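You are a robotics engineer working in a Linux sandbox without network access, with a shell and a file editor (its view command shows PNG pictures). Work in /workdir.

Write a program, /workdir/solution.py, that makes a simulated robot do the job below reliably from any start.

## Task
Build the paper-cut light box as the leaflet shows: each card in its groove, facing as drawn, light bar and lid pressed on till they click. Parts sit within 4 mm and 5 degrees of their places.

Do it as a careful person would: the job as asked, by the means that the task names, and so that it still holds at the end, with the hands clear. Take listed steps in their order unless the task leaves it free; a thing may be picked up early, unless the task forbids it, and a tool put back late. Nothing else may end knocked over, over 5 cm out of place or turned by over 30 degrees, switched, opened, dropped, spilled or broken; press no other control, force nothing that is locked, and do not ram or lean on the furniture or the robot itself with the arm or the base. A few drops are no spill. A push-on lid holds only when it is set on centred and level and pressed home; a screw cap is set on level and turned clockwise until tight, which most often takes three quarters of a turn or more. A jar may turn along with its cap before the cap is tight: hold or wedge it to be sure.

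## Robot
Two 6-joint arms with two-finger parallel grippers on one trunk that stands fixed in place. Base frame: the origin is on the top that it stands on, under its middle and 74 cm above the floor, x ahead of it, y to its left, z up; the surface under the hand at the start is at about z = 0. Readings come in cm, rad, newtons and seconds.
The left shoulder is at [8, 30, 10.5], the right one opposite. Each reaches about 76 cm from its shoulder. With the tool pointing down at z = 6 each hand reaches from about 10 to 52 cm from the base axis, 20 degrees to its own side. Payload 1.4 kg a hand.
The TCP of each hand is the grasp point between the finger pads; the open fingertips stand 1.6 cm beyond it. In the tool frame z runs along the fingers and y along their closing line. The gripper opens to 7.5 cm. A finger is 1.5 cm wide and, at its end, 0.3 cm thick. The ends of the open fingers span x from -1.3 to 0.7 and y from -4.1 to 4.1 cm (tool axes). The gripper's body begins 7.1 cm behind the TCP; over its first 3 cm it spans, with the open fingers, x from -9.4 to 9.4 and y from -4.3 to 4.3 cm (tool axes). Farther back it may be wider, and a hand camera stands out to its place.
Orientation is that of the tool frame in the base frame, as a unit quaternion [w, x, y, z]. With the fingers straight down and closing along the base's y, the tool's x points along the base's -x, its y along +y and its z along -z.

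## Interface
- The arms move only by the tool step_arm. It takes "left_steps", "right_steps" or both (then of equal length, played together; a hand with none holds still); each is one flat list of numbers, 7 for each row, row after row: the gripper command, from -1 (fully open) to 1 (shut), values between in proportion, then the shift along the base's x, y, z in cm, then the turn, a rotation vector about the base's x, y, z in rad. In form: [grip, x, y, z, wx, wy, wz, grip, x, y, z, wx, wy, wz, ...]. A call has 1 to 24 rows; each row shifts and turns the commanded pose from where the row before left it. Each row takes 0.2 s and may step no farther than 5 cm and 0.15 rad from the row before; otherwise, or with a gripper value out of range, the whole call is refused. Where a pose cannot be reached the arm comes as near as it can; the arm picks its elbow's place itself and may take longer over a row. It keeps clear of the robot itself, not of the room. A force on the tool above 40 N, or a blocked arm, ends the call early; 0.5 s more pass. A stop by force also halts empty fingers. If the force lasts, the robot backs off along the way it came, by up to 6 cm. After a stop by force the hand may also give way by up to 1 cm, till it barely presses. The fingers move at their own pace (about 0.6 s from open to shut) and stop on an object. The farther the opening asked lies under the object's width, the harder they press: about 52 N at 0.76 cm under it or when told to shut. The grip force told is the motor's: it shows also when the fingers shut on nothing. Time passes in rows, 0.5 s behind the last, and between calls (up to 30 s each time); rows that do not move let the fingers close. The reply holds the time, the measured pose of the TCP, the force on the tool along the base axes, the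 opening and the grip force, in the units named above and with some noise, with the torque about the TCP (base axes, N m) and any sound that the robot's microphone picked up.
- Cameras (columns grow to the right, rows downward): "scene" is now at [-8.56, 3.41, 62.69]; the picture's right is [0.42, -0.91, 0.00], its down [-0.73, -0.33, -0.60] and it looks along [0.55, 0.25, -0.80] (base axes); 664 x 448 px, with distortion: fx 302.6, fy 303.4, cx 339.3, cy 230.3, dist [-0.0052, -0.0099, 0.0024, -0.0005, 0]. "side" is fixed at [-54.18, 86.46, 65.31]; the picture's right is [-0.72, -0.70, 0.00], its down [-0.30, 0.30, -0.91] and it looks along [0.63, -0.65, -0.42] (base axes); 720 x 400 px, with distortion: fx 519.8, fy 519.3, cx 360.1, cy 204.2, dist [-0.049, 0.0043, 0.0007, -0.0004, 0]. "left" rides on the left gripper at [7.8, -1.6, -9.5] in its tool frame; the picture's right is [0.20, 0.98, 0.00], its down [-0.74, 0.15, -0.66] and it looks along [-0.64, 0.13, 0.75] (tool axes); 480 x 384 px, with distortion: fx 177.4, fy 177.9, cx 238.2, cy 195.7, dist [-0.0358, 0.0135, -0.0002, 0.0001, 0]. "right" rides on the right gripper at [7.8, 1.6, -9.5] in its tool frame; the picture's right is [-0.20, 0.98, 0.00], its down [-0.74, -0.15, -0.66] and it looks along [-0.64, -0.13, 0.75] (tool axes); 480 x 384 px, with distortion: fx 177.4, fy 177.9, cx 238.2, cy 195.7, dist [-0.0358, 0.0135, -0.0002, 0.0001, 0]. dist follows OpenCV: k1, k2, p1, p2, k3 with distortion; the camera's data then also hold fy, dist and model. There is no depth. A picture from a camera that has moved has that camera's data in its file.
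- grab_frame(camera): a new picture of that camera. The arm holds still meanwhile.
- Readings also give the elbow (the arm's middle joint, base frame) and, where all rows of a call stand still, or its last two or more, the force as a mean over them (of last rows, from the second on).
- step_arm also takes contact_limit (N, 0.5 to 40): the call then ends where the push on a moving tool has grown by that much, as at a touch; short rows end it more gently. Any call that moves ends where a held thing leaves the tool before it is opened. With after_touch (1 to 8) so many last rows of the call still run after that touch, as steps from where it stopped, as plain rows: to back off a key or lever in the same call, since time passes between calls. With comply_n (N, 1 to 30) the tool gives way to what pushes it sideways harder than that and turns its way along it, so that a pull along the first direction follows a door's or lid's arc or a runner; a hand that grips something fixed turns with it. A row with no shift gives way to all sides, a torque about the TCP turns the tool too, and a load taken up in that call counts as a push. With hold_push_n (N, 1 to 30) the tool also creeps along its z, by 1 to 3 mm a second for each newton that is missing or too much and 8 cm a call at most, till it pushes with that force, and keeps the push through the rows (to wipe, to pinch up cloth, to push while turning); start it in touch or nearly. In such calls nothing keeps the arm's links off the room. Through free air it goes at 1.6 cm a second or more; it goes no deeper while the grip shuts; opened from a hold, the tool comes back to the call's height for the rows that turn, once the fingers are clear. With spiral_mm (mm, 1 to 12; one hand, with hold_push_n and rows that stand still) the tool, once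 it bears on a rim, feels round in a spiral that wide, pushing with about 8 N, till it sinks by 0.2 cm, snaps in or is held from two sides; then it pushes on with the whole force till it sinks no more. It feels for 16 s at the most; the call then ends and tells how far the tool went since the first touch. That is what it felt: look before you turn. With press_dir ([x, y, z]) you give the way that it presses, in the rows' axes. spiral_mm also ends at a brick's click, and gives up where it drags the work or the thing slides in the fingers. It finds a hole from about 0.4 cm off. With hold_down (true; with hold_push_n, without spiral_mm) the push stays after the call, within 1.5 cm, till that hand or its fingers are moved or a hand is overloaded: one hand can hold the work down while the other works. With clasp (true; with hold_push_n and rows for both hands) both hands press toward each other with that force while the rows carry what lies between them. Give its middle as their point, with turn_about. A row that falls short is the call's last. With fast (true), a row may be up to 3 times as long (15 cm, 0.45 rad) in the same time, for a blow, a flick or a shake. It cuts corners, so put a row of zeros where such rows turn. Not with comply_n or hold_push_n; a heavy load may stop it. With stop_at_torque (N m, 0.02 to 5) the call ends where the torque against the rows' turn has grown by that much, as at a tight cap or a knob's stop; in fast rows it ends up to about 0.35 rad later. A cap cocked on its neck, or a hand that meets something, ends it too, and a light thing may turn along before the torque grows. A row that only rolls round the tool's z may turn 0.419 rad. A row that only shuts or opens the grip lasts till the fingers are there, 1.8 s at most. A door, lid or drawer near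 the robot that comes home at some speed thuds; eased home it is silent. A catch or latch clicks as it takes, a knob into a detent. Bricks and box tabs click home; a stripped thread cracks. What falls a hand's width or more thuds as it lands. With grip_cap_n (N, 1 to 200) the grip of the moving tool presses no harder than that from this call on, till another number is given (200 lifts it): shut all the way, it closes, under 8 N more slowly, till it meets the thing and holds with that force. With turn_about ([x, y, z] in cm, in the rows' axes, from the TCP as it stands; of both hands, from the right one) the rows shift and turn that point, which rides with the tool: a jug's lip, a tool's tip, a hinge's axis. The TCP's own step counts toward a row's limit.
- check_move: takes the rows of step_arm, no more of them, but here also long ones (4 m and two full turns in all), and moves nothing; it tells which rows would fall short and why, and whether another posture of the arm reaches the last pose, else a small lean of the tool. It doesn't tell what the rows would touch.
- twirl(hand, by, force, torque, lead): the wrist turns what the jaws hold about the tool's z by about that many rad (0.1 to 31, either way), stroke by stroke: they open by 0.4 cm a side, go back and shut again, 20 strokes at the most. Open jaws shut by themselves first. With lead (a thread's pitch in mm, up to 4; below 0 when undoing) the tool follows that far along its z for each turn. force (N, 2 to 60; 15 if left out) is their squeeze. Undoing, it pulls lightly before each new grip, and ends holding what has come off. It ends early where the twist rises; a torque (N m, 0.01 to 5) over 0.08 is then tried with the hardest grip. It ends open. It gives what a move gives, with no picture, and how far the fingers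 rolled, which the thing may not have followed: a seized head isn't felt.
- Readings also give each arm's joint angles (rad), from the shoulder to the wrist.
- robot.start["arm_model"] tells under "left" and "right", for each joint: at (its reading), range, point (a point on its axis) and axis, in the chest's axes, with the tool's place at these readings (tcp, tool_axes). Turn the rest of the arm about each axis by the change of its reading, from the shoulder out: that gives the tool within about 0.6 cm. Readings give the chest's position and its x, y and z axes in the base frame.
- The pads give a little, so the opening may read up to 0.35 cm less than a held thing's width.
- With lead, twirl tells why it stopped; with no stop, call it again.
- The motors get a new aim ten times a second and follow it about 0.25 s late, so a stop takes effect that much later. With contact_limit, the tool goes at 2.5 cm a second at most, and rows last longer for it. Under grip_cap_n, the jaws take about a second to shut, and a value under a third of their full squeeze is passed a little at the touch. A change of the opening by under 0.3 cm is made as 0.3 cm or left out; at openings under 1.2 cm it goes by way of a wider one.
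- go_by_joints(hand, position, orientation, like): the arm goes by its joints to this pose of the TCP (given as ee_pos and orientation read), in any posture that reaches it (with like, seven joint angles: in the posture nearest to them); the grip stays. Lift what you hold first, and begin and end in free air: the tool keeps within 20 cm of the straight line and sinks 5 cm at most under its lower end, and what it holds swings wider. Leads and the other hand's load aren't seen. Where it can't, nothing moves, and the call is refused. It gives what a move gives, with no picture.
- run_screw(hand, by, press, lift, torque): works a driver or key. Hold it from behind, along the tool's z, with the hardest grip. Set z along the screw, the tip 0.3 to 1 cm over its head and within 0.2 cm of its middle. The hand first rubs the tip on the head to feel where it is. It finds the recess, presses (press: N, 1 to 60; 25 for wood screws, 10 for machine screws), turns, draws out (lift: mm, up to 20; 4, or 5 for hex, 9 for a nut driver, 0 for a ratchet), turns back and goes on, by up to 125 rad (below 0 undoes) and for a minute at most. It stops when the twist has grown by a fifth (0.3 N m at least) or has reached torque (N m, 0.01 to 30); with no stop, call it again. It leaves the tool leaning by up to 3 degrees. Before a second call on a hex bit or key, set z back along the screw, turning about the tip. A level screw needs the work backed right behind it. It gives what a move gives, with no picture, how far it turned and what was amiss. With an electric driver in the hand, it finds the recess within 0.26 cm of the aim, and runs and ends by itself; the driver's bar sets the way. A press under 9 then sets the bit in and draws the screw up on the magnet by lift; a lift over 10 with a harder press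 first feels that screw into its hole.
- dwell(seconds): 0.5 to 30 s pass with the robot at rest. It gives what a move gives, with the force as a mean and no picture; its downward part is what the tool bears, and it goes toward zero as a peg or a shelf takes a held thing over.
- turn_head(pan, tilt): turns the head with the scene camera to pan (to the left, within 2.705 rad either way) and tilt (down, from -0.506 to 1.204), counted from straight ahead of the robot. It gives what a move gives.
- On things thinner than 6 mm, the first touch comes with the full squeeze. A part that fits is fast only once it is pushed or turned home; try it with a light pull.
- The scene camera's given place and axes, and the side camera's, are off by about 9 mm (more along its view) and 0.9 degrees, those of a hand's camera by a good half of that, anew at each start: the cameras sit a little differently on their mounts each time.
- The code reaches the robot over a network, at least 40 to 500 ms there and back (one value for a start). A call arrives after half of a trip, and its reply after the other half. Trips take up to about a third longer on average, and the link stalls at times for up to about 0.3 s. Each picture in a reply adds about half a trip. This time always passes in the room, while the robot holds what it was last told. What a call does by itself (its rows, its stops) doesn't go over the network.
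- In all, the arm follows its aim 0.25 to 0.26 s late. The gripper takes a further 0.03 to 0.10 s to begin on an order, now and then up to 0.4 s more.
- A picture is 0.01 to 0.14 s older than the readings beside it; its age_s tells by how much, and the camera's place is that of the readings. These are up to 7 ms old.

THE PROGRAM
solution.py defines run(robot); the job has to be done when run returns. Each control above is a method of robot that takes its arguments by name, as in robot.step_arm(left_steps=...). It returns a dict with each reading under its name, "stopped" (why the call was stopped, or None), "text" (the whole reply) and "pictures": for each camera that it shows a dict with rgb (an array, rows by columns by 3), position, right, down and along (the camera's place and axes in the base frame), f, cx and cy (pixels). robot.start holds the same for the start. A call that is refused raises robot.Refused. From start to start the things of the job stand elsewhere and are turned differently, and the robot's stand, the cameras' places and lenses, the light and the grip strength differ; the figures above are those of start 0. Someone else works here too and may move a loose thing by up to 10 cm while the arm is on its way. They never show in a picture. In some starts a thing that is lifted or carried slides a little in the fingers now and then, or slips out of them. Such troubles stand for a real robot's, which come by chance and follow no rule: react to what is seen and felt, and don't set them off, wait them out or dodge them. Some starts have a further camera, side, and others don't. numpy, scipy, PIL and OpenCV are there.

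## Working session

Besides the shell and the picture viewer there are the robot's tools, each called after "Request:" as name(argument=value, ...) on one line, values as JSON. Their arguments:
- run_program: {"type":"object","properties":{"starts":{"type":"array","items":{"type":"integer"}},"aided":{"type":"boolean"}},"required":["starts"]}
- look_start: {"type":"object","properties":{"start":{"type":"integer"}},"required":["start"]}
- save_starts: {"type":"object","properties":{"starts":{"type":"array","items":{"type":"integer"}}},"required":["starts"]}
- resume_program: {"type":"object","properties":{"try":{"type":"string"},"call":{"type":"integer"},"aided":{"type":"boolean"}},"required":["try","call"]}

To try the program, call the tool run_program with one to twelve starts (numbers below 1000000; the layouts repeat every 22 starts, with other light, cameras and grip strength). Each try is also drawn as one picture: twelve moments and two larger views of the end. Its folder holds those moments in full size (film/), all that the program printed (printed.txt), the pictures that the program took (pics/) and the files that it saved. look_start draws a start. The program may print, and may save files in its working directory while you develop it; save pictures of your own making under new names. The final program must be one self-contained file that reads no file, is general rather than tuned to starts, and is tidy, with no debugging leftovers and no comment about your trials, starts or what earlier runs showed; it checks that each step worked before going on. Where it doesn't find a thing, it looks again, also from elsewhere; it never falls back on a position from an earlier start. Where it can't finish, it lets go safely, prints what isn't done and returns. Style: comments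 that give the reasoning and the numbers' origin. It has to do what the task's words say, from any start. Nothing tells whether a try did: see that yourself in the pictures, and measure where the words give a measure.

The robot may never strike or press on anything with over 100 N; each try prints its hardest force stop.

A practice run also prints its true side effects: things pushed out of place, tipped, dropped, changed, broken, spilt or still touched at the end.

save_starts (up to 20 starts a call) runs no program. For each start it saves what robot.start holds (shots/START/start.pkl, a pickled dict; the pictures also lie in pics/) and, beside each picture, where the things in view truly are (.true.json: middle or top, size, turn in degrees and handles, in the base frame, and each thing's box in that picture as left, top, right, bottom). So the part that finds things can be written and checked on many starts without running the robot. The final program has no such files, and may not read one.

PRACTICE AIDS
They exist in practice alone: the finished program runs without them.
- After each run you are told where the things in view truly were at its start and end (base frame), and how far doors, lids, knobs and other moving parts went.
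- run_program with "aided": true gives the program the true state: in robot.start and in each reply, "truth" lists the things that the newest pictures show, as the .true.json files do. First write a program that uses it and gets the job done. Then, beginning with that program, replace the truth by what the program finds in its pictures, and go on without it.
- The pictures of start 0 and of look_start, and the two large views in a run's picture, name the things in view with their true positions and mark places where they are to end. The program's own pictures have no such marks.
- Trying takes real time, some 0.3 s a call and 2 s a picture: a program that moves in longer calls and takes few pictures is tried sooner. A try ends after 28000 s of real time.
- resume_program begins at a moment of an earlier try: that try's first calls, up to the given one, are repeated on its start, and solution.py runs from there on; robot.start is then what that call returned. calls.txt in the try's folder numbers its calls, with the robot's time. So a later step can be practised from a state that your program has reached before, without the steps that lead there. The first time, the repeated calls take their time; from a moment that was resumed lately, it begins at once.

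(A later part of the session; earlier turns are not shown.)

Request:
run_program(starts=[42,44,45,46,47,50,52,53,55,58,59,63])

```text
start 42: the program ran to its end; ended at 728 s after 471 calls; force stops 0; side effects: none; picture: runs/020_start42/film.png
truly, at the start (base frame, cm): scalloped mount middle [27.3, 33.5, 5.9], turned -90.0 degrees; grass layer middle [32.4, 33.5, 5.9], turned -90.0 degrees; owl layer middle [18.3, -7.5, 5.9], turned -90.0 degrees; tree layer middle [22.8, 33.5, 5.9], turned -90.0 degrees; fir layer middle [28.2, -7.5, 5.9], turned -90.0 degrees; hill layer middle [23.4, -7.5, 5.9], turned -90.0 degrees; sky layer middle [37.0, 33.5, 5.9], turned -90.0 degrees; battery light bar middle [19.7, 33.6, 1.7], turned -88.0 degrees; light box lid middle [39.3, -10.3, 2.4], turned -97.0 degrees; washi tape roll middle [42.9, -41.0, 1.7], turned -90.0 degrees; pink page frame middle [27.5, -29.5, 1.9], turned -90.0 degrees; sequin pot middle [42.9, -49.0, 2.0], turned -90.0 degrees; light box case middle [25.0, 13.0, 6.2], turned -90.0 degrees; teal cover front middle [26.9, -46.9, 3.3], turned to 12.0 degrees (shut 90.0, open 0.0); light box leaflet middle [58.6, 11.3, 13.3], turned -91.0 degrees; teal cover spine middle [26.9, -54.8, 1.9], turned to -0.0 degrees (shut 90.0, open 0.0)
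truly, at the end (base frame, cm): scalloped mount middle [19.2, 13.1, 6.3], turned -90.0 degrees; grass layer middle [20.5, 13.1, 6.3], turned -90.0 degrees; owl layer middle [21.8, 13.1, 6.3], turned -90.0 degrees; tree layer middle [23.1, 13.1, 6.3], turned -90.0 degrees; fir layer middle [24.4, 13.1, 6.3], turned -90.0 degrees; hill layer middle [25.7, 13.1, 6.3], turned -90.0 degrees; sky layer middle [27.0, 13.1, 6.3], turned -90.0 degrees; battery light bar middle [28.8, 13.0, 10.4], turned 90.0 degrees; light box lid middle [24.9, 13.0, 12.2], turned -90.0 degrees; pink page frame middle [27.5, -29.5, 1.9], turned -90.0 degrees; washi tape roll middle [42.9, -41.0, 1.7], turned -90.0 degrees; light box case middle [24.9, 13.0, 6.2], turned -90.0 degrees; teal cover front middle [26.9, -46.9, 3.3], turned to 12.0 degrees (shut 90.0, open 0.0); sequin pot middle [42.9, -49.0, 2.0], turned -90.0 degrees; light box leaflet middle [58.6, 11.3, 13.3], turned -91.0 degrees; teal cover spine middle [26.9, -54.8, 1.9], turned to -0.0 degrees (shut 90.0, open 0.0)
truly, parts that move: teal cover front turns from 90 (shut) to 0 (open) degrees: 12 at the start, 12 to 12 on the way, 12 at the end; teal cover spine turns from 90 (shut) to 0 (open) degrees: -0 at the start, -0 to -0 on the way, -0 at the end
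Trying again, as the owl stays 1.2 cm off its way.
Trying again, as the owl stays 1.2 cm off its way.
The light box is built.

start 44: the program ran to its end; ended at 606 s after 424 calls; force stops 0; side effects: none; picture: runs/020_start44/film.png
truly, at the start (base frame, cm): scalloped mount middle [27.3, 33.5, 5.9], turned -90.0 degrees; grass layer middle [32.4, 33.5, 5.9], turned -90.0 degrees; owl layer middle [18.3, -7.5, 5.9], turned -90.0 degrees; tree layer middle [22.8, 33.5, 5.9], turned -90.0 degrees; fir layer middle [28.2, -7.5, 5.9], turned -90.0 degrees; hill layer middle [23.4, -7.5, 5.9], turned -90.0 degrees; sky layer middle [37.0, 33.5, 5.9], turned -90.0 degrees; battery light bar middle [17.7, 32.1, 1.7], turned -86.0 degrees; light box lid middle [38.7, -7.4, 2.4], turned -89.0 degrees; washi tape roll middle [42.9, -41.0, 1.7], turned -90.0 degrees; pink page frame middle [27.5, -29.5, 1.9], turned -90.0 degrees; light box case middle [25.0, 13.0, 6.2], turned -90.0 degrees; sequin pot middle [42.9, -49.0, 2.0], turned -90.0 degrees; teal cover front middle [26.9, -46.9, 3.3], turned to 12.0 degrees (shut 90.0, open 0.0); light box leaflet middle [59.5, 14.9, 13.3], turned -90.0 degrees; teal cover spine middle [26.9, -54.8, 1.9], turned to -0.0 degrees (shut 90.0, open 0.0)
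truly, at the end (base frame, cm): scalloped mount middle [19.3, 13.1, 6.3], turned -90.0 degrees; grass layer middle [20.6, 13.0, 6.3], turned -90.0 degrees; owl layer middle [21.8, 13.1, 6.3], turned -90.0 degrees; tree layer middle [23.2, 13.1, 6.3], turned -90.0 degrees; fir layer middle [24.4, 13.0, 6.3], turned -90.0 degrees; hill layer middle [25.7, 12.9, 6.3], turned -90.0 degrees; sky layer middle [27.1, 13.0, 6.3], turned -90.0 degrees; battery light bar middle [28.9, 13.0, 10.4], turned -90.0 degrees; light box lid middle [25.0, 13.0, 12.2], turned -90.0 degrees; pink page frame middle [27.5, -29.5, 1.9], turned -90.0 degrees; washi tape roll middle [42.9, -41.0, 1.7], turned -90.0 degrees; light box case middle [25.0, 13.0, 6.2], turned -90.0 degrees; teal cover front middle [26.9, -46.9, 3.3], turned to 12.0 degrees (shut 90.0, open 0.0); sequin pot middle [42.9, -49.0, 2.0], turned -90.0 degrees; light box leaflet middle [59.5, 14.9, 13.3], turned -90.0 degrees; teal cover spine middle [26.9, -54.8, 1.9], turned to -0.0 degrees (shut 90.0, open 0.0)
truly, parts that move: teal cover front turns from 90 (shut) to 0 (open) degrees: 12 at the start, 12 to 12 on the way, 12 at the end; teal cover spine turns from 90 (shut) to 0 (open) degrees: -0 at the start, -0 to -0 on the way, -0 at the end
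Trying again, as the fir stays 0.9 cm off its way.
Trying again, as the owl stays 0.9 cm off its way.
The light box is built.

start 45: the program ran to its end; ended at 617 s after 434 calls; force stops 0; side effects: none; picture: runs/020_start45/film.png
truly, at the start (base frame, cm): scalloped mount middle [27.3, 33.5, 5.9], turned -90.0 degrees; grass layer middle [32.4, 33.5, 5.9], turned -90.0 degrees; owl layer middle [18.3, -7.5, 5.9], turned -90.0 degrees; tree layer middle [22.8, 33.5, 5.9], turned -90.0 degrees; fir layer middle [28.2, -7.5, 5.9], turned -90.0 degrees; hill layer middle [23.4, -7.5, 5.9], turned -90.0 degrees; sky layer middle [37.0, 33.5, 5.9], turned -90.0 degrees; battery light bar middle [19.8, 33.2, 1.7], turned -87.0 degrees; light box lid middle [39.4, -4.7, 2.4], turned -93.0 degrees; washi tape roll middle [42.9, -41.0, 1.7], turned -90.0 degrees; pink page frame middle [27.5, -29.5, 1.9], turned -90.0 degrees; sequin pot middle [42.9, -49.0, 2.0], turned -90.0 degrees; light box case middle [25.0, 13.0, 6.2], turned -90.0 degrees; teal cover front middle [26.9, -46.9, 3.3], turned to 12.0 degrees (shut 90.0, open 0.0); light box leaflet middle [58.6, 13.0, 13.3], turned -90.0 degrees; teal cover spine middle [26.9, -54.8, 1.9], turned to -0.0 degrees (shut 90.0, open 0.0)
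truly, at the end (base frame, cm): scalloped mount middle [19.2, 13.1, 6.3], turned -90.0 degrees; grass layer middle [20.5, 13.2, 6.3], turned -90.0 degrees; owl layer middle [21.9, 13.1, 6.3], turned -90.0 degrees; tree layer middle [23.1, 13.2, 6.3], turned -90.0 degrees; fir layer middle [24.5, 13.0, 6.3], turned -90.0 degrees; hill layer middle [25.8, 13.1, 6.3], turned -90.0 degrees; sky layer middle [27.0, 13.1, 6.3], turned -90.0 degrees; battery light bar middle [28.8, 13.1, 10.4], turned 90.0 degrees; light box lid middle [24.9, 13.1, 12.2], turned -90.0 degrees; pink page frame middle [27.5, -29.5, 1.9], turned -90.0 degrees; washi tape roll middle [42.9, -41.0, 1.7], turned -90.0 degrees; light box case middle [24.9, 13.1, 6.2], turned -90.0 degrees; teal cover front middle [26.9, -46.9, 3.3], turned to 12.0 degrees (shut 90.0, open 0.0); sequin pot middle [42.9, -49.0, 2.0], turned -90.0 degrees; light box leaflet middle [58.6, 13.0, 13.3], turned -90.0 degrees; teal cover spine middle [26.9, -54.8, 1.9], turned to -0.0 degrees (shut 90.0, open 0.0)
truly, parts that move: teal cover front turns from 90 (shut) to 0 (open) degrees: 12 at the start, 12 to 12 on the way, 12 at the end; teal cover spine turns from 90 (shut) to 0 (open) degrees: -0 at the start, -0 to -0 on the way, -0 at the end
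The light box is built.

start 46: the program ran to its end; ended at 632 s after 423 calls; force stops 0; side effects: none; picture: runs/020_start46/film.png
truly, at the start (base frame, cm): scalloped mount middle [27.3, 28.5, 5.9], turned -90.0 degrees; grass layer middle [32.4, 28.5, 5.9], turned -90.0 degrees; owl layer middle [18.3, -12.5, 5.9], turned -90.0 degrees; tree layer middle [22.8, 28.5, 5.9], turned -90.0 degrees; fir layer middle [28.2, -12.5, 5.9], turned -90.0 degrees; hill layer middle [23.4, -12.5, 5.9], turned -90.0 degrees; sky layer middle [37.0, 28.5, 5.9], turned -90.0 degrees; battery light bar middle [16.6, 26.8, 1.7], turned 93.0 degrees; light box lid middle [39.2, -10.4, 2.4], turned -89.0 degrees; pink page frame middle [27.5, -34.5, 1.9], turned -90.0 degrees; washi tape roll middle [42.9, -46.0, 1.7], turned -90.0 degrees; light box case middle [25.0, 8.0, 6.2], turned -90.0 degrees; sequin pot middle [42.9, -54.0, 2.0], turned -90.0 degrees; teal cover front middle [26.9, -51.9, 3.3], turned to 12.0 degrees (shut 90.0, open 0.0); light box leaflet middle [59.1, 6.7, 13.3], turned -89.0 degrees; teal cover spine middle [26.9, -59.8, 1.9], turned to -0.0 degrees (shut 90.0, open 0.0)
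truly, at the end (base frame, cm): scalloped mount middle [19.2, 8.0, 6.3], turned -90.0 degrees; grass layer middle [20.5, 8.1, 6.3], turned -90.0 degrees; owl layer middle [21.9, 8.0, 6.3], turned -90.0 degrees; tree layer middle [23.2, 8.1, 6.3], turned -90.0 degrees; fir layer middle [24.4, 8.0, 6.3], turned -90.0 degrees; hill layer middle [25.8, 8.1, 6.3], turned -90.0 degrees; sky layer middle [27.0, 8.1, 6.3], turned -90.0 degrees; battery light bar middle [28.9, 8.0, 10.4], turned 90.0 degrees; light box lid middle [25.0, 8.0, 12.2], turned -90.0 degrees; pink page frame middle [27.5, -34.5, 1.9], turned -90.0 degrees; washi tape roll middle [42.9, -46.0, 1.7], turned -90.0 degrees; light box case middle [25.0, 8.0, 6.2], turned -90.0 degrees; teal cover front middle [26.9, -51.9, 3.3], turned to 12.0 degrees (shut 90.0, open 0.0); sequin pot middle [42.9, -54.0, 2.0], turned -90.0 degrees; light box leaflet middle [59.1, 6.7, 13.3], turned -89.0 degrees; teal cover spine middle [26.9, -59.8, 1.9], turned to -0.0 degrees (shut 90.0, open 0.0)
truly, parts that move: teal cover front turns from 90 (shut) to 0 (open) degrees: 12 at the start, 12 to 12 on the way, 12 at the end; teal cover spine turns from 90 (shut) to 0 (open) degrees: -0 at the start, -0 to -0 on the way, -0 at the end
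The light box is built.

start 47: the program ran to its end; ended at 605 s after 402 calls; force stops 0; side effects: none; picture: runs/020_start47/film.png
truly, at the start (base frame, cm): scalloped mount middle [27.3, 33.5, 5.9], turned -90.0 degrees; grass layer middle [32.4, 33.5, 5.9], turned -90.0 degrees; owl layer middle [18.3, -7.5, 5.9], turned -90.0 degrees; tree layer middle [22.8, 33.5, 5.9], turned -90.0 degrees; fir layer middle [28.2, -7.5, 5.9], turned -90.0 degrees; hill layer middle [23.4, -7.5, 5.9], turned -90.0 degrees; sky layer middle [37.0, 33.5, 5.9], turned -90.0 degrees; battery light bar middle [17.6, 43.3, 1.7], turned 113.0 degrees; light box lid middle [39.7, -7.0, 2.4], turned -91.0 degrees; washi tape roll middle [42.9, -41.0, 1.7], turned -90.0 degrees; pink page frame middle [27.5, -29.5, 1.9], turned -90.0 degrees; sequin pot middle [42.9, -49.0, 2.0], turned -90.0 degrees; light box case middle [25.0, 13.0, 6.2], turned -90.0 degrees; teal cover front middle [26.9, -46.9, 3.3], turned to 12.0 degrees (shut 90.0, open 0.0); light box leaflet middle [59.5, 11.0, 13.3], turned -89.0 degrees; teal cover spine middle [26.9, -54.8, 1.9], turned to -0.0 degrees (shut 90.0, open 0.0)
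truly, at the end (base frame, cm): scalloped mount middle [19.3, 12.9, 6.3], turned -90.0 degrees; grass layer middle [20.6, 12.9, 6.3], turned -90.0 degrees; owl layer middle [21.9, 12.9, 6.3], turned -90.0 degrees; tree layer middle [23.1, 13.1, 6.3], turned -90.0 degrees; fir layer middle [24.5, 13.0, 6.3], turned -90.0 degrees; hill layer middle [25.7, 13.0, 6.3], turned -90.0 degrees; sky layer middle [27.1, 13.0, 6.3], turned -90.0 degrees; battery light bar middle [28.9, 13.0, 10.4], turned -90.0 degrees; light box lid middle [25.0, 13.0, 12.2], turned -90.0 degrees; pink page frame middle [27.5, -29.5, 1.9], turned -90.0 degrees; washi tape roll middle [42.9, -41.0, 1.7], turned -90.0 degrees; light box case middle [25.0, 13.0, 6.2], turned -90.0 degrees; teal cover front middle [26.9, -46.9, 3.3], turned to 12.0 degrees (shut 90.0, open 0.0); sequin pot middle [42.9, -49.0, 2.0], turned -90.0 degrees; light box leaflet middle [59.5, 11.0, 13.3], turned -89.0 degrees; teal cover spine middle [26.9, -54.8, 1.9], turned to -0.0 degrees (shut 90.0, open 0.0)
truly, parts that move: teal cover front turns from 90 (shut) to 0 (open) degrees: 12 at the start, 12 to 12 on the way, 12 at the end; teal cover spine turns from 90 (shut) to 0 (open) degrees: -0 at the start, -0 to -0 on the way, -0 at the end
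The light box is built.

start 50: the program ran to its end; ended at 625 s after 420 calls; force stops 0; side effects: none; picture: runs/020_start50/film.png
truly, at the start (base frame, cm): scalloped mount middle [27.3, 33.5, 5.9], turned -90.0 degrees; grass layer middle [32.4, 33.5, 5.9], turned -90.0 degrees; owl layer middle [18.3, -7.5, 5.9], turned -90.0 degrees; tree layer middle [22.8, 33.5, 5.9], turned -90.0 degrees; fir layer middle [28.2, -7.5, 5.9], turned -90.0 degrees; hill layer middle [23.4, -7.5, 5.9], turned -90.0 degrees; sky layer middle [37.0, 33.5, 5.9], turned -90.0 degrees; battery light bar middle [40.8, 40.9, 1.7], turned 80.0 degrees; light box lid middle [39.0, -5.8, 2.4], turned -94.0 degrees; washi tape roll middle [42.9, -41.0, 1.7], turned -90.0 degrees; pink page frame middle [27.5, -29.5, 1.9], turned -90.0 degrees; sequin pot middle [42.9, -49.0, 2.0], turned -90.0 degrees; light box case middle [25.0, 13.0, 6.2], turned -90.0 degrees; teal cover front middle [26.9, -46.9, 3.3], turned to 12.0 degrees (shut 90.0, open 0.0); light box leaflet middle [59.7, 12.9, 13.3], turned -90.0 degrees; teal cover spine middle [26.9, -54.8, 1.9], turned to -0.0 degrees (shut 90.0, open 0.0)
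truly, at the end (base frame, cm): scalloped mount middle [19.2, 13.0, 6.3], turned -90.0 degrees; grass layer middle [20.5, 13.1, 6.3], turned -90.0 degrees; owl layer middle [21.8, 13.0, 6.3], turned -90.0 degrees; tree layer middle [23.1, 13.0, 6.3], turned -90.0 degrees; fir layer middle [24.4, 13.1, 6.3], turned -90.0 degrees; hill layer middle [25.7, 13.1, 6.3], turned -90.0 degrees; sky layer middle [27.0, 13.1, 6.3], turned -90.0 degrees; battery light bar middle [28.8, 13.1, 10.4], turned -90.0 degrees; light box lid middle [24.9, 13.1, 12.2], turned -90.0 degrees; pink page frame middle [27.5, -29.5, 1.9], turned -90.0 degrees; washi tape roll middle [42.9, -41.0, 1.7], turned -90.0 degrees; light box case middle [24.9, 13.1, 6.2], turned -90.0 degrees; teal cover front middle [26.9, -46.9, 3.3], turned to 12.0 degrees (shut 90.0, open 0.0); sequin pot middle [42.9, -49.0, 2.0], turned -90.0 degrees; light box leaflet middle [59.7, 12.9, 13.3], turned -90.0 degrees; teal cover spine middle [26.9, -54.8, 1.9], turned to -0.0 degrees (shut 90.0, open 0.0)
truly, parts that move: teal cover front turns from 90 (shut) to 0 (open) degrees: 12 at the start, 12 to 12 on the way, 12 at the end; teal cover spine turns from 90 (shut) to 0 (open) degrees: -0 at the start, -0 to -0 on the way, -0 at the end
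The light box is built.

start 52: the program ran to its end; ended at 638 s after 408 calls; force stops 0; side effects: none; picture: runs/020_start52/film.png
truly, at the start (base frame, cm): scalloped mount middle [27.3, 33.5, 5.9], turned -90.0 degrees; grass layer middle [32.4, 33.5, 5.9], turned -90.0 degrees; owl layer middle [18.3, -7.5, 5.9], turned -90.0 degrees; tree layer middle [22.8, 33.5, 5.9], turned -90.0 degrees; fir layer middle [28.2, -7.5, 5.9], turned -90.0 degrees; hill layer middle [23.4, -7.5, 5.9], turned -90.0 degrees; sky layer middle [37.0, 33.5, 5.9], turned -90.0 degrees; battery light bar middle [18.1, 33.2, 1.7], turned -82.0 degrees; light box lid middle [37.3, -6.4, 2.4], turned -89.0 degrees; washi tape roll middle [42.9, -41.0, 1.7], turned -90.0 degrees; pink page frame middle [27.5, -29.5, 1.9], turned -90.0 degrees; sequin pot middle [42.9, -49.0, 2.0], turned -90.0 degrees; light box case middle [25.0, 13.0, 6.2], turned -90.0 degrees; teal cover front middle [26.9, -46.9, 3.3], turned to 12.0 degrees (shut 90.0, open 0.0); teal cover spine middle [26.9, -54.8, 1.9], turned to -0.0 degrees (shut 90.0, open 0.0); light box leaflet middle [59.0, 3.3, 13.3], turned -91.0 degrees
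truly, at the end (base frame, cm): scalloped mount middle [19.3, 13.0, 6.3], turned -90.0 degrees; grass layer middle [20.6, 13.0, 6.3], turned -90.0 degrees; owl layer middle [21.8, 12.9, 6.3], turned -90.0 degrees; tree layer middle [23.1, 13.1, 6.3], turned -90.0 degrees; fir layer middle [24.5, 13.0, 6.3], turned -90.0 degrees; hill layer middle [25.8, 12.9, 6.3], turned -90.0 degrees; sky layer middle [27.1, 13.1, 6.3], turned -90.0 degrees; battery light bar middle [28.9, 13.0, 10.4], turned -89.0 degrees; light box lid middle [25.0, 13.0, 12.2], turned -90.0 degrees; pink page frame middle [27.5, -29.5, 1.9], turned -90.0 degrees; washi tape roll middle [42.9, -41.0, 1.7], turned -90.0 degrees; light box case middle [25.0, 13.0, 6.2], turned -90.0 degrees; teal cover front middle [26.9, -46.9, 3.3], turned to 12.0 degrees (shut 90.0, open 0.0); sequin pot middle [42.9, -49.0, 2.0], turned -90.0 degrees; teal cover spine middle [26.9, -54.8, 1.9], turned to -0.0 degrees (shut 90.0, open 0.0); book box project board middle [31.5, -58.0, 0.9], turned -90.0 degrees
truly, parts that move: teal cover front turns from 90 (shut) to 0 (open) degrees: 12 at the start, 12 to 12 on the way, 12 at the end; teal cover spine turns from 90 (shut) to 0 (open) degrees: -0 at the start, -0 to -0 on the way, -0 at the end
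The light box is built.

start 53: the program ran to its end; ended at 667 s after 395 calls; force stops 0; side effects: none; picture: runs/020_start53/film.png
truly, at the start (base frame, cm): scalloped mount middle [27.3, 33.5, 5.9], turned -90.0 degrees; grass layer middle [32.4, 33.5, 5.9], turned -90.0 degrees; owl layer middle [18.3, -7.5, 5.9], turned -90.0 degrees; tree layer middle [22.8, 33.5, 5.9], turned -90.0 degrees; fir layer middle [28.2, -7.5, 5.9], turned -90.0 degrees; hill layer middle [23.4, -7.5, 5.9], turned -90.0 degrees; sky layer middle [37.0, 33.5, 5.9], turned -90.0 degrees; battery light bar middle [19.3, 40.6, 1.7], turned -89.0 degrees; light box lid middle [39.1, -7.5, 2.4], turned -90.0 degrees; pink page frame middle [27.5, -29.5, 1.9], turned -90.0 degrees; washi tape roll middle [42.9, -41.0, 1.7], turned -90.0 degrees; sequin pot middle [42.9, -49.0, 2.0], turned -90.0 degrees; light box case middle [25.0, 13.0, 6.2], turned -90.0 degrees; teal cover front middle [26.9, -46.9, 3.3], turned to 12.0 degrees (shut 90.0, open 0.0); light box leaflet middle [58.6, 13.0, 13.3], turned -90.0 degrees; teal cover spine middle [26.9, -54.8, 1.9], turned to -0.0 degrees (shut 90.0, open 0.0)
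truly, at the end (base frame, cm): scalloped mount middle [19.2, 13.2, 6.3], turned -90.0 degrees; grass layer middle [20.5, 13.1, 6.3], turned -90.0 degrees; owl layer middle [21.8, 13.2, 6.3], turned -90.0 degrees; tree layer middle [23.1, 13.1, 6.3], turned -90.0 degrees; fir layer middle [24.5, 13.1, 6.3], turned -90.0 degrees; hill layer middle [25.7, 13.1, 6.3], turned -90.0 degrees; sky layer middle [27.0, 13.1, 6.3], turned -90.0 degrees; battery light bar middle [28.8, 13.1, 10.4], turned 90.0 degrees; light box lid middle [24.9, 13.1, 12.2], turned -90.0 degrees; pink page frame middle [27.5, -29.5, 1.9], turned -90.0 degrees; washi tape roll middle [42.9, -41.0, 1.7], turned -90.0 degrees; light box case middle [24.9, 13.1, 6.2], turned -90.0 degrees; teal cover front middle [26.9, -46.9, 3.3], turned to 12.0 degrees (shut 90.0, open 0.0); sequin pot middle [42.9, -49.0, 2.0], turned -90.0 degrees; light box leaflet middle [58.6, 13.0, 13.3], turned -90.0 degrees; teal cover spine middle [26.9, -54.8, 1.9], turned to -0.0 degrees (shut 90.0, open 0.0)
truly, parts that move: teal cover front turns from 90 (shut) to 0 (open) degrees: 12 at the start, 12 to 12 on the way, 12 at the end; teal cover spine turns from 90 (shut) to 0 (open) degrees: -0 at the start, -0 to -0 on the way, -0 at the end
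The light box is built.

start 55: the program ran to its end; ended at 675 s after 444 calls; force stops 0; side effects: none; picture: runs/020_start55/film.png
truly, at the start (base frame, cm): scalloped mount middle [27.3, 33.5, 5.9], turned -90.0 degrees; grass layer middle [32.4, 33.5, 5.9], turned -90.0 degrees; owl layer middle [18.3, -7.5, 5.9], turned -90.0 degrees; tree layer middle [22.8, 33.5, 5.9], turned -90.0 degrees; fir layer middle [28.2, -7.5, 5.9], turned -90.0 degrees; hill layer middle [23.4, -7.5, 5.9], turned -90.0 degrees; sky layer middle [37.0, 33.5, 5.9], turned -90.0 degrees; battery light bar middle [26.0, 23.7, 1.7], turned 4.0 degrees; light box lid middle [38.4, -6.2, 2.4], turned -89.0 degrees; washi tape roll middle [42.9, -41.0, 1.7], turned -90.0 degrees; pink page frame middle [27.5, -29.5, 1.9], turned -90.0 degrees; sequin pot middle [42.9, -49.0, 2.0], turned -90.0 degrees; light box case middle [25.0, 13.0, 6.2], turned -90.0 degrees; light box leaflet middle [59.5, 15.1, 13.3], turned -90.0 degrees; teal cover front middle [26.9, -46.9, 3.3], turned to 12.0 degrees (shut 90.0, open 0.0); teal cover spine middle [26.9, -54.8, 1.9], turned to -0.0 degrees (shut 90.0, open 0.0)
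truly, at the end (base frame, cm): scalloped mount middle [19.3, 13.1, 6.3], turned -90.0 degrees; grass layer middle [20.6, 13.1, 6.3], turned -90.0 degrees; owl layer middle [21.9, 13.1, 6.3], turned -90.0 degrees; tree layer middle [23.2, 13.1, 6.3], turned -90.0 degrees; fir layer middle [24.5, 13.1, 6.3], turned -90.0 degrees; hill layer middle [25.8, 13.1, 6.3], turned -90.0 degrees; sky layer middle [27.1, 13.1, 6.3], turned -90.0 degrees; battery light bar middle [28.9, 13.1, 10.4], turned -90.0 degrees; light box lid middle [25.0, 13.0, 12.2], turned -90.0 degrees; pink page frame middle [27.5, -29.5, 1.9], turned -90.0 degrees; washi tape roll middle [42.9, -41.0, 1.7], turned -90.0 degrees; light box case middle [25.0, 13.0, 6.2], turned -90.0 degrees; teal cover front middle [26.9, -46.9, 3.3], turned to 12.0 degrees (shut 90.0, open 0.0); sequin pot middle [42.9, -49.0, 2.0], turned -90.0 degrees; light box leaflet middle [59.5, 15.1, 13.3], turned -90.0 degrees; teal cover spine middle [26.9, -54.8, 1.9], turned to -0.0 degrees (shut 90.0, open 0.0)
truly, parts that move: teal cover front turns from 90 (shut) to 0 (open) degrees: 12 at the start, 12 to 12 on the way, 12 at the end; teal cover spine turns from 90 (shut) to 0 (open) degrees: -0 at the start, -0 to -0 on the way, -0 at the end
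Trying again, as the owl stays 1.1 cm off its way.
The light box is built.

start 58: the program ran to its end; ended at 715 s after 386 calls; force stops 0; side effects: none; picture: runs/020_start58/film.png
truly, at the start (base frame, cm): scalloped mount middle [27.3, 33.5, 5.9], turned -90.0 degrees; grass layer middle [32.4, 33.5, 5.9], turned -90.0 degrees; owl layer middle [18.3, -7.5, 5.9], turned -90.0 degrees; tree layer middle [22.8, 33.5, 5.9], turned -90.0 degrees; fir layer middle [28.2, -7.5, 5.9], turned -90.0 degrees; hill layer middle [23.4, -7.5, 5.9], turned -90.0 degrees; sky layer middle [37.0, 33.5, 5.9], turned -90.0 degrees; battery light bar middle [43.0, 30.8, 1.7], turned 88.0 degrees; light box lid middle [37.6, -6.2, 2.4], turned -91.0 degrees; washi tape roll middle [42.9, -41.0, 1.7], turned -90.0 degrees; pink page frame middle [27.5, -29.5, 1.9], turned -90.0 degrees; sequin pot middle [42.9, -49.0, 2.0], turned -90.0 degrees; light box case middle [25.0, 13.0, 6.2], turned -90.0 degrees; teal cover front middle [26.9, -46.9, 3.3], turned to 12.0 degrees (shut 90.0, open 0.0); light box leaflet middle [58.6, 13.0, 13.3], turned -90.0 degrees; teal cover spine middle [26.9, -54.8, 1.9], turned to -0.0 degrees (shut 90.0, open 0.0)
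truly, at the end (base frame, cm): scalloped mount middle [19.3, 13.1, 6.3], turned -90.0 degrees; grass layer middle [20.5, 13.1, 6.3], turned -90.0 degrees; owl layer middle [21.8, 13.1, 6.3], turned -90.0 degrees; tree layer middle [23.1, 13.1, 6.3], turned -90.0 degrees; fir layer middle [24.4, 13.1, 6.3], turned -90.0 degrees; hill layer middle [25.7, 13.1, 6.3], turned -90.0 degrees; sky layer middle [27.0, 13.2, 6.3], turned -90.0 degrees; light box lid middle [24.9, 13.1, 12.2], turned -90.0 degrees; pink page frame middle [27.5, -29.5, 1.9], turned -90.0 degrees; washi tape roll middle [42.9, -41.0, 1.7], turned -90.0 degrees; light box case middle [24.9, 13.1, 6.2], turned -90.0 degrees; teal cover front middle [26.9, -46.9, 3.3], turned to 12.0 degrees (shut 90.0, open 0.0); sequin pot middle [42.9, -49.0, 2.0], turned -90.0 degrees; light box leaflet middle [58.6, 13.0, 13.3], turned -90.0 degrees; teal cover spine middle [26.9, -54.8, 1.9], turned to -0.0 degrees (shut 90.0, open 0.0); book box project board middle [31.5, -58.0, 0.9], turned -90.0 degrees
truly, parts that move: teal cover front turns from 90 (shut) to 0 (open) degrees: 12 at the start, 12 to 12 on the way, 12 at the end; teal cover spine turns from 90 (shut) to 0 (open) degrees: -0 at the start, -0 to -0 on the way, -0 at the end
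The light box is built.

start 59: the program ran to its end; ended at 652 s after 447 calls; force stops 0; side effects: none; picture: runs/020_start59/film.png
truly, at the start (base frame, cm): scalloped mount middle [27.3, 33.5, 5.9], turned -90.0 degrees; grass layer middle [32.4, 33.5, 5.9], turned -90.0 degrees; owl layer middle [18.3, -7.5, 5.9], turned -90.0 degrees; tree layer middle [22.8, 33.5, 5.9], turned -90.0 degrees; fir layer middle [28.2, -7.5, 5.9], turned -90.0 degrees; hill layer middle [23.4, -7.5, 5.9], turned -90.0 degrees; sky layer middle [37.0, 33.5, 5.9], turned -90.0 degrees; battery light bar middle [18.5, 34.3, 1.7], turned -82.0 degrees; light box lid middle [39.1, -7.5, 2.4], turned -90.0 degrees; washi tape roll middle [42.9, -41.0, 1.7], turned -90.0 degrees; pink page frame middle [27.5, -29.5, 1.9], turned -90.0 degrees; light box leaflet middle [58.5, 16.0, 13.3], turned -91.0 degrees; sequin pot middle [42.9, -49.0, 2.0], turned -90.0 degrees; light box case middle [25.0, 13.0, 6.2], turned -90.0 degrees; teal cover front middle [26.9, -46.9, 3.3], turned to 12.0 degrees (shut 90.0, open 0.0); teal cover spine middle [26.9, -54.8, 1.9], turned to -0.0 degrees (shut 90.0, open 0.0)
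truly, at the end (base frame, cm): scalloped mount middle [19.3, 13.1, 6.3], turned -90.0 degrees; grass layer middle [20.5, 13.0, 6.3], turned -90.0 degrees; owl layer middle [21.8, 13.0, 6.3], turned -90.0 degrees; tree layer middle [23.1, 13.1, 6.3], turned -90.0 degrees; fir layer middle [24.4, 13.0, 6.3], turned -90.0 degrees; hill layer middle [25.8, 13.0, 6.3], turned -90.0 degrees; sky layer middle [27.0, 13.0, 6.3], turned -90.0 degrees; battery light bar middle [28.8, 13.0, 10.4], turned -90.0 degrees; light box lid middle [24.9, 13.0, 12.2], turned -90.0 degrees; pink page frame middle [27.5, -29.5, 1.9], turned -90.0 degrees; washi tape roll middle [42.9, -41.0, 1.7], turned -90.0 degrees; light box case middle [24.9, 13.0, 6.2], turned -90.0 degrees; teal cover front middle [26.9, -46.9, 3.3], turned to 12.0 degrees (shut 90.0, open 0.0); light box leaflet middle [58.5, 16.0, 13.3], turned -91.0 degrees; sequin pot middle [42.9, -49.0, 2.0], turned -90.0 degrees; teal cover spine middle [26.9, -54.8, 1.9], turned to -0.0 degrees (shut 90.0, open 0.0)
truly, parts that move: teal cover front turns from 90 (shut) to 0 (open) degrees: 12 at the start, 12 to 12 on the way, 12 at the end; teal cover spine turns from 90 (shut) to 0 (open) degrees: -0 at the start, -0 to -0 on the way, -0 at the end
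The light box is built.

start 63: the program ran to its end; ended at 610 s after 418 calls; force stops 0; side effects: none; picture: runs/020_start63/film.png
truly, at the start (base frame, cm): scalloped mount middle [27.3, 33.5, 5.9], turned -90.0 degrees; grass layer middle [32.4, 33.5, 5.9], turned -90.0 degrees; owl layer middle [18.3, -7.5, 5.9], turned -90.0 degrees; tree layer middle [22.8, 33.5, 5.9], turned -90.0 degrees; fir layer middle [28.2, -7.5, 5.9], turned -90.0 degrees; hill layer middle [23.4, -7.5, 5.9], turned -90.0 degrees; sky layer middle [37.0, 33.5, 5.9], turned -90.0 degrees; battery light bar middle [19.2, 33.7, 1.7], turned -82.0 degrees; light box lid middle [39.1, -7.5, 2.4], turned -90.0 degrees; washi tape roll middle [42.9, -41.0, 1.7], turned -90.0 degrees; pink page frame middle [27.5, -29.5, 1.9], turned -90.0 degrees; light box leaflet middle [59.4, 18.5, 13.3], turned -89.0 degrees; light box case middle [25.0, 13.0, 6.2], turned -90.0 degrees; sequin pot middle [42.9, -49.0, 2.0], turned -90.0 degrees; teal cover front middle [26.9, -46.9, 3.3], turned to 12.0 degrees (shut 90.0, open 0.0); teal cover spine middle [26.9, -54.8, 1.9], turned to -0.0 degrees (shut 90.0, open 0.0)
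truly, at the end (base frame, cm): scalloped mount middle [19.3, 13.1, 6.3], turned -90.0 degrees; grass layer middle [20.6, 13.0, 6.3], turned -90.0 degrees; owl layer middle [21.9, 12.9, 6.3], turned -90.0 degrees; tree layer middle [23.2, 13.0, 6.3], turned -90.0 degrees; fir layer middle [24.5, 13.1, 6.3], turned -89.0 degrees; hill layer middle [25.8, 13.1, 6.3], turned -89.0 degrees; sky layer middle [27.1, 13.1, 6.3], turned -90.0 degrees; battery light bar middle [28.9, 13.0, 10.4], turned 90.0 degrees; light box lid middle [25.0, 13.0, 12.2], turned -90.0 degrees; pink page frame middle [27.5, -29.5, 1.9], turned -90.0 degrees; washi tape roll middle [42.9, -41.0, 1.7], turned -90.0 degrees; light box case middle [25.0, 13.0, 6.2], turned -90.0 degrees; light box leaflet middle [59.4, 18.5, 13.3], turned -89.0 degrees; teal cover front middle [26.9, -46.9, 3.3], turned to 12.0 degrees (shut 90.0, open 0.0); sequin pot middle [42.9, -49.0, 2.0], turned -90.0 degrees; teal cover spine middle [26.9, -54.8, 1.9], turned to -0.0 degrees (shut 90.0, open 0.0)
truly, parts that move: teal cover front turns from 90 (shut) to 0 (open) degrees: 12 at the start, 12 to 12 on the way, 12 at the end; teal cover spine turns from 90 (shut) to 0 (open) degrees: -0 at the start, -0 to -0 on the way, -0 at the end
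The light box is built.
```

```bash
cd /workdir; ls; wc -l src/*; cat mk.sh; cat src/a_geom.py src/b_shapes.py
```

```text
cal.pkl
calls015.pkl
cams005.pkl
cand.pkl
dev.py
dev0.py
ed.py
fit0.py
lag015.pkl
mk.sh
mont.py
pics
runs
shots
show.py
solution.py
src
src_v1
src_v2
src_v3
start0
t1.py
t10.py
t11.py
t12.py
t13.py
t14.py
t15.py
t16.py
t17.py
t18.py
t19.py
t2.py
t20.py
t21.py
t22.py
t23.py
t24.py
t25.py
t26.py
t27.py
t28.py
t29.py
t3.py
t30.py
t31.py
t32.py
t33.py
t34.py
t35.py
t36.py
t37.py
t38.py
t39.py
t4.py
t5.py
t6.py
t7.py
t8.py
t9.py
tr.py
tt.sh
v
x0.py
x1.py
x2.py
x3.py
x4.py
  132 src/a_geom.py
  164 src/b_shapes.py
  266 src/c_vision.py
  183 src/d_arm.py
   22 src/e1.py
   35 src/e2.py
   42 src/e3.py
  167 src/e_scene.py
   26 src/exp.py
  174 src/f_plan.py
  386 src/g_job.py
   49 src/kin.py
   23 src/vis0.py
 1669 total
#!/bin/sh
cat src/[a-y]_*.py tr.py $1 > solution.py
"""Build the paper-cut light box: light bar, seven cards from back to front, lid.

The arms are read several degrees and millimetres off, while a card has about
1 mm of play in the case. So nothing is placed by the readings alone. Models of
the kit's parts are fitted to the edges in the pictures, and one Kalman filter
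keeps the parts' places together with the errors of the arms and cameras. Each
part is lined up over its seat by these fits, lowered, and looked at again.

Units are cm, rad and N, unless degrees are named. A pose is a 4 x 4 matrix.
"""
import itertools
from collections import namedtuple

import cv2
import numpy as np
from scipy.spatial import ConvexHull
from scipy.spatial.transform import Rotation

X, Y, Z = np.eye(3)


class Trouble(Exception):
    """A step did not work; the text says what was seen."""


# ------------------------------------------------------------------ geometry

def rot(vector):
    return cv2.Rodrigues(np.asarray(vector, float))[0]


def rotvec(R):
    return Rotation.from_matrix(R).as_rotvec()


def pose(position=(0, 0, 0), R=np.eye(3)):
    T = np.eye(4)
    T[:3, :3], T[:3, 3] = R, position
    return T


def turn(axis, degrees):
    return pose(R=rot(axis * np.radians(degrees)))


def inv(T):
    return pose(-T[:3, :3].T @ T[:3, 3], T[:3, :3].T)


def xf(T, points):
    return np.asarray(points, float) @ T[:3, :3].T + T[:3, 3]


def nudge(twist):
    """The pose for a shift (first three numbers) and a rotation vector."""
    return pose(twist[:3], rot(twist[3:]))


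def gap(A, B):
    """The twist, in A's axes, that leads from pose A to pose B."""
    D = inv(A) @ B
    return np.concatenate([D[:3, 3], rotvec(D[:3, :3])])


def between(A, B, share):
    return A @ nudge(gap(A, B) * share)


def norm(v):
    return np.linalg.norm(v, axis=-1)


def unit(v):
    return v / (norm(v)[..., None] + 1e-12)


def squared_up(axes):
    """The rotation whose columns are these slightly rounded axes."""
    return Rotation.from_matrix(np.array(axes, float).T).as_matrix()


def spread(cm, degrees):
    """Standard deviations of a twist; each argument is one number or three."""
    return np.concatenate([np.ones(3) * cm, np.ones(3) * np.radians(degrees)])


def corners(low, high):
    return np.array(list(itertools.product(*zip(low, high))), float)


def boxes(*spans):
    """Boxes given by opposite corners, as matrices that stretch and shift a cube of side 2."""
    return np.array([pose(np.add(a, b) / 2, np.diag(np.abs(np.subtract(b, a)) / 2)) for a, b in spans])


def grown(stack, cm):
    stack = stack.copy()
    stack[:, :3, :3] *= 1 + cm / np.linalg.norm(stack[:, :3, :3], axis=1, keepdims=True)
    return stack


def box_distance(A, B):
    """How far boxes are apart at least, by the best of their 15 separating axes."""
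    A, B = np.broadcast_arrays(A, B)
    a, b = A[..., :3, :3].swapaxes(-1, -2), B[..., :3, :3].swapaxes(-1, -2)
    crossed = np.cross(a[..., :, None, :], b[..., None, :, :]).reshape(a.shape[:-2] + (9, 3))
    axes = unit(np.concatenate([a, b, crossed + 1e-7], -2))
    reach = np.abs(axes @ np.concatenate([A[..., :3, :3], B[..., :3, :3]], -1)).sum(-1)
    return (np.abs(axes @ (A - B)[..., :3, 3:])[..., 0] - reach).max(-1)


def box_corners(stack):
    return [xf(box, corners((-1, -1, -1), (1, 1, 1))) for box in stack]


def hull_planes(solids):
    """The face planes of convex solids, padded to one array."""
    faces = [np.unique(ConvexHull(s).equations.round(5), axis=0) for s in solids]
    most = max(map(len, faces))
    return np.array([f[np.arange(most) % len(f)] for f in faces])


def hidden(points, eye, planes, margin):
    """Which points lie behind one of the solids, each grown by so many cm."""
    start = np.einsum('skc,nc->nsk', planes[..., :3], points) + planes[..., 3] - margin
    rise = planes[..., :3] @ eye + planes[..., 3] - margin - start
    cut = -start / np.where(np.abs(rise) < 1e-9, 1e-9, rise)
    enter = np.where(rise <= -1e-9, cut, 0).max(-1)
    leave = np.where(rise > -1e-9, cut, 1).min(-1)
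    return (np.maximum(enter, 0) < np.minimum(leave, 1)).any(-1)


# ------------------------------------------------------------ shapes of the kit
# All measures and colours are the kit's own, taken from rectified close-ups.

# An edge lies between two faces, given by their normals. It counts only on the
# outline, unless it is a crease, which shows between its own faces too. Shade
# is +1 where the first face is the brighter side and -1 where the thing is
# darker than its background; tint is the colour on the thing's side.
Edge = namedtuple('Edge', 'start end first second shade crease tint radius', defaults=(0, False, (np.nan,) * 3, 0.0))


class Shape:
    """A rigid thing: convex solids, edges to fit, and pairs of points (one on it,
    one just off it) by which to search for its colour. The edges of its mark
    have to be seen before a search believes in it."""

    def __init__(self, solids, edges, colour=None, probes=None, mark=(), step=0.3):
        self.planes, self.colour, self.probes = hull_planes(solids), colour, probes
        self.boxes = boxes(*[(solid.min(0), solid.max(0)) for solid in solids])
        self.low, self.high = np.vstack(solids).min(0), np.vstack(solids).max(0)
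        rows = []
        for number, edge in enumerate([*edges, *mark]):
            a, b = np.array(edge.start, float), np.array(edge.end, float)
            count = max(1, round(norm(b - a) / step))
            rows += [(a + (b - a) * (i + 0.5) / count, unit(b - a), number, *edge[2:]) for i in range(count)]
        (self.point, self.along, self.edge, self.first, self.second,
         self.shade, self.crease, self.tint, self.radius) = map(np.array, zip(*rows))
        self.marked = self.edge >= len(edges)


def chroma(rgb):
    """Colour without brightness; the offset calms the grain of dark pixels."""
    log = np.log(np.add(rgb, 20.0))
    return log - log.mean(-1, keepdims=True)


def box_edges(low, high):
    """The top, upright and foot edges of a box."""
    top, upright, foot = [], [], []
    for first, second in ((2, 0), (2, 1), (0, 1)):
        for i, j in itertools.product((0, 1), repeat=2):
            a, b = np.array(low, float), np.array(high, float)
            a[first] = b[first] = (low, high)[i][first]
            a[second] = b[second] = (low, high)[j][second]
            group = upright if first == 0 else top if i else foot
            group.append(Edge(a, b, np.eye(3)[first] * (2 * i - 1), np.eye(3)[second] * (2 * j - 1)))
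    return top, upright, foot


def styled(edges, **style):
    return [edge._replace(**style) for edge in edges]


def astride(edges, inward, outward):
    """Eight probes along each edge, so far in from and out beyond their second face."""
    return np.array([(point - inward * edge.second, point + outward * edge.second) for edge in edges
                     for point in np.linspace(edge.start, edge.end, 17)[1::2]])


# The case's axes: origin in the middle of its foot, x from the window to the
# back wall, z up. The other parts' axes are parallel to these once in place.
MAT = 0.9                                          # height of the cutting mat
CASE_X, CASE_Y, RIM, WALL = 6.7, 7.5, 10.6, 0.4
INNER_X, INNER_Y, RIB_Y = CASE_X - WALL, CASE_Y - WALL, 6.6
GROOVES = [2.1 - 1.3 * i for i in range(7)]        # x, from back to front
GROOVE_HALF = 0.14
WINDOW_Y, WINDOW_LOW, WINDOW_HIGH = 6.25, 1.2, 9.2
CARD_X, CARD_Y, CARD_Z = 0.1, 7.0, 10.0
BAR_X, BAR_Y, BAR_Z = 0.8, 6.95, 1.6
LID_X, LID_Y, LID_Z, KNOB_RADIUS, KNOB_TOP = 7.1, 7.9, 1.1, 0.9, 3.0
FINGERTIP = 1.65                                   # along the tool's z


def case_shape():
    """Light comes from above, so rim and ribs are brighter than what is beside them."""
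    top, upright, foot = box_edges((-CASE_X, -CASE_Y, 0.8), (CASE_X, CASE_Y, RIM))
    edges = styled(top, shade=1, crease=True) + upright
    walls = [((INNER_X, -CASE_Y, 0), (CASE_X, CASE_Y, RIM)),
             ((-CASE_X, -CASE_Y, WINDOW_HIGH), (-INNER_X, CASE_Y, RIM)),
             ((-CASE_X, -CASE_Y, 0), (-INNER_X, CASE_Y, WINDOW_LOW))]
    for s in (-1, 1):
        walls += [((-CASE_X, s * INNER_Y, 0), (CASE_X, s * CASE_Y, RIM)),
                  ((-CASE_X, s * WINDOW_Y, 0), (-INNER_X, s * CASE_Y, RIM)),
                  ((-CASE_X, s * RIB_Y, 0), (2.6, s * CASE_Y, RIM))]
        edges.append(Edge((s * INNER_X, -RIB_Y, RIM), (s * INNER_X, RIB_Y, RIM), Z, -s * X, 1, True))
        edges.append(Edge((2.7, s * INNER_Y, RIM), (INNER_X, s * INNER_Y, RIM), Z, -s * Y, 1, True))
        for x in GROOVES:
            for side in (-1, 1) if x > GROOVES[-1] else (1,):
                lip = x + side * GROOVE_HALF
                edges.append(Edge((lip, s * RIB_Y, 3), (lip, s * RIB_Y, RIM - 1), -s * Y, -side * X, 1, True))
    for x, face in ((-CASE_X, -X), (-INNER_X, X)):
        edges.append(Edge((x, -WINDOW_Y, WINDOW_HIGH), (x, WINDOW_Y, WINDOW_HIGH), face, -Z))
        edges += [Edge((x, s * WINDOW_Y, WINDOW_LOW), (x, s * WINDOW_Y, WINDOW_HIGH), face, -s * Y) for s in (-1, 1)]
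    return Shape([corners(*wall) for wall in walls], edges, (150, 144, 128), astride(top + foot, 0.5, 0.9))


def card_shape(colour, sill=None, reach=6.0):
    """A card. Most are frames, open above their picture's sill from the left bar to y = -reach."""
    low, high, inner, lintel = (-CARD_X, -CARD_Y, 0), (CARD_X, CARD_Y, CARD_Z), CARD_Y - 1.0, CARD_Z - 1.4
    top, upright, foot = box_edges(low, high)
    edges, solids = top + upright + foot, [(low, high)]
    if sill is not None:
        solids = [(low, (CARD_X, CARD_Y, sill)), (low, (CARD_X, -reach, CARD_Z)),
                  ((-CARD_X, inner, 0), high), ((-CARD_X, -CARD_Y, lintel), high)]
        for s in (-1, 1):
            edges.append(Edge((s * CARD_X, -reach, lintel), (s * CARD_X, inner, lintel), s * X, -Z))
            edges += [Edge((s * CARD_X, end * inner, sill), (s * CARD_X, end * inner, lintel), s * X, -end * Y)
                      for end in ((-1, 1) if reach == inner else (1,))]
    probes = astride([top[0]._replace(second=Z)] + upright[:2], 0.55, 0.7)
    shape = Shape([corners(*solid) for solid in solids], styled(edges, tint=colour), colour, probes)
    shape.boxes = boxes((low, high))
    return shape


def bar_shape():
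    """Its long edges are too round to show as creases; the black button in its middle shows well."""
    low, high, grey = (-BAR_X, -BAR_Y, 0), (BAR_X, BAR_Y, BAR_Z), (161, 161, 163)
    top, upright, foot = box_edges(low, high)
    edges = styled(top[:2] + styled(top[2:], crease=True) + upright + foot, radius=0.18)
    ring = [rot(angle * Z) @ (0.4, 0, BAR_Z + 0.04) for angle in np.linspace(0, 2 * np.pi, 21)]
    button = [Edge(a, b, Z, unit(np.cross(Z, b - a)), 1, True) for a, b in zip(ring, ring[1:])]
    dot = [((0, y, BAR_Z), (0, 0, BAR_Z)) for y in (-4, -3, -2, -1.2, 1.2, 2, 3, 4)]
    probes = np.vstack([astride(top[:2], 0.6, 1.2), astride(top[2:], 0.6, 1.0)[1::2], dot])
    return Shape([corners(low, high)], edges, grey, probes, button)


def lid_shape():
    low, high, pink, red = (-LID_X, -LID_Y, 0), (LID_X, LID_Y, LID_Z), (218, 148, 148), (85, 5, 25)
    top, upright, foot = box_edges(low, high)
    knob = corners((-KNOB_RADIUS, -KNOB_RADIUS, LID_Z), (KNOB_RADIUS, KNOB_RADIUS, KNOB_TOP))
    edges = styled(top, crease=True, tint=pink) + styled(upright + foot, tint=red)
    return Shape([corners(low, high), knob], edges, pink, astride(top, 0.6, 0.6))


def finger_shape(side):
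    """A finger in the tool's axes with the jaws shut: a plate that thickens from
    its tip, straight on the camera's side and slanted on the other."""
    levels = ((FINGERTIP, 0.23, -0.69), (0.4, 0.45, -1.6), (-0.9, 0.67, -2.54),      # z, thickness, slanted side's x
              (-2.3, 1.22, -3.55), (-5, 2.29, -6), (-6.5, 2.4, -6))
    straight = [(0.635, side * thickness, z) for z, thickness, _ in levels]
    slanted = [(x, 0, z) for z, _, x in levels]
    edges = [Edge(straight[0], straight[2], X, side * Y), Edge(straight[2], straight[4], X, side * Y),
             Edge(slanted[0], slanted[3], -side * Y, -X)]
    cuts = [corners(a, b) for a, b in zip(slanted, straight)]
    solids = [np.vstack(pair) for pair in zip(cuts, cuts[1:])] + [corners((-9.4, 0, -6.5), (-6, side * 1.9, -4.9))]
    return Shape(solids, styled(edges, shade=-1, crease=True), step=0.15)


# The cards in the leaflet's order, from the back groove to the front one.
CARDS = {'sky': card_shape((5, 36, 80)),
         'hill': card_shape((72, 44, 96), sill=6),
         'fir': card_shape((18, 78, 74), sill=6),
         'tree': card_shape((130, 73, 6), sill=1, reach=1.5),
         'owl': card_shape((148, 88, 97), sill=1),
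         'grass': card_shape((50, 92, 24), sill=2),
         'mount': card_shape((115, 111, 99))}
SHAPES = {'case': case_shape(), 'bar': bar_shape(), **CARDS, 'lid': lid_shape()}
SEATS = {'bar': pose((3.9, 0, 8.7)), **{name: pose((x, 0, WALL)) for name, x in zip(CARDS, GROOVES)},
         'lid': pose((0, 0, RIM - 0.8))}
# The leaflets lean back at 36 degrees from just behind the mat, which ends 24 cm behind the case's middle.
LEAFLETS = pose((24, 0, -MAT)) @ turn(Y, 36) @ boxes(((0, -100, 0), (2, 30, 33)))
NEXT_MAT = -34                                     # y from the case, where another kit begins
FINGERS = {side: finger_shape(side) for side in (-1, 1)}
```

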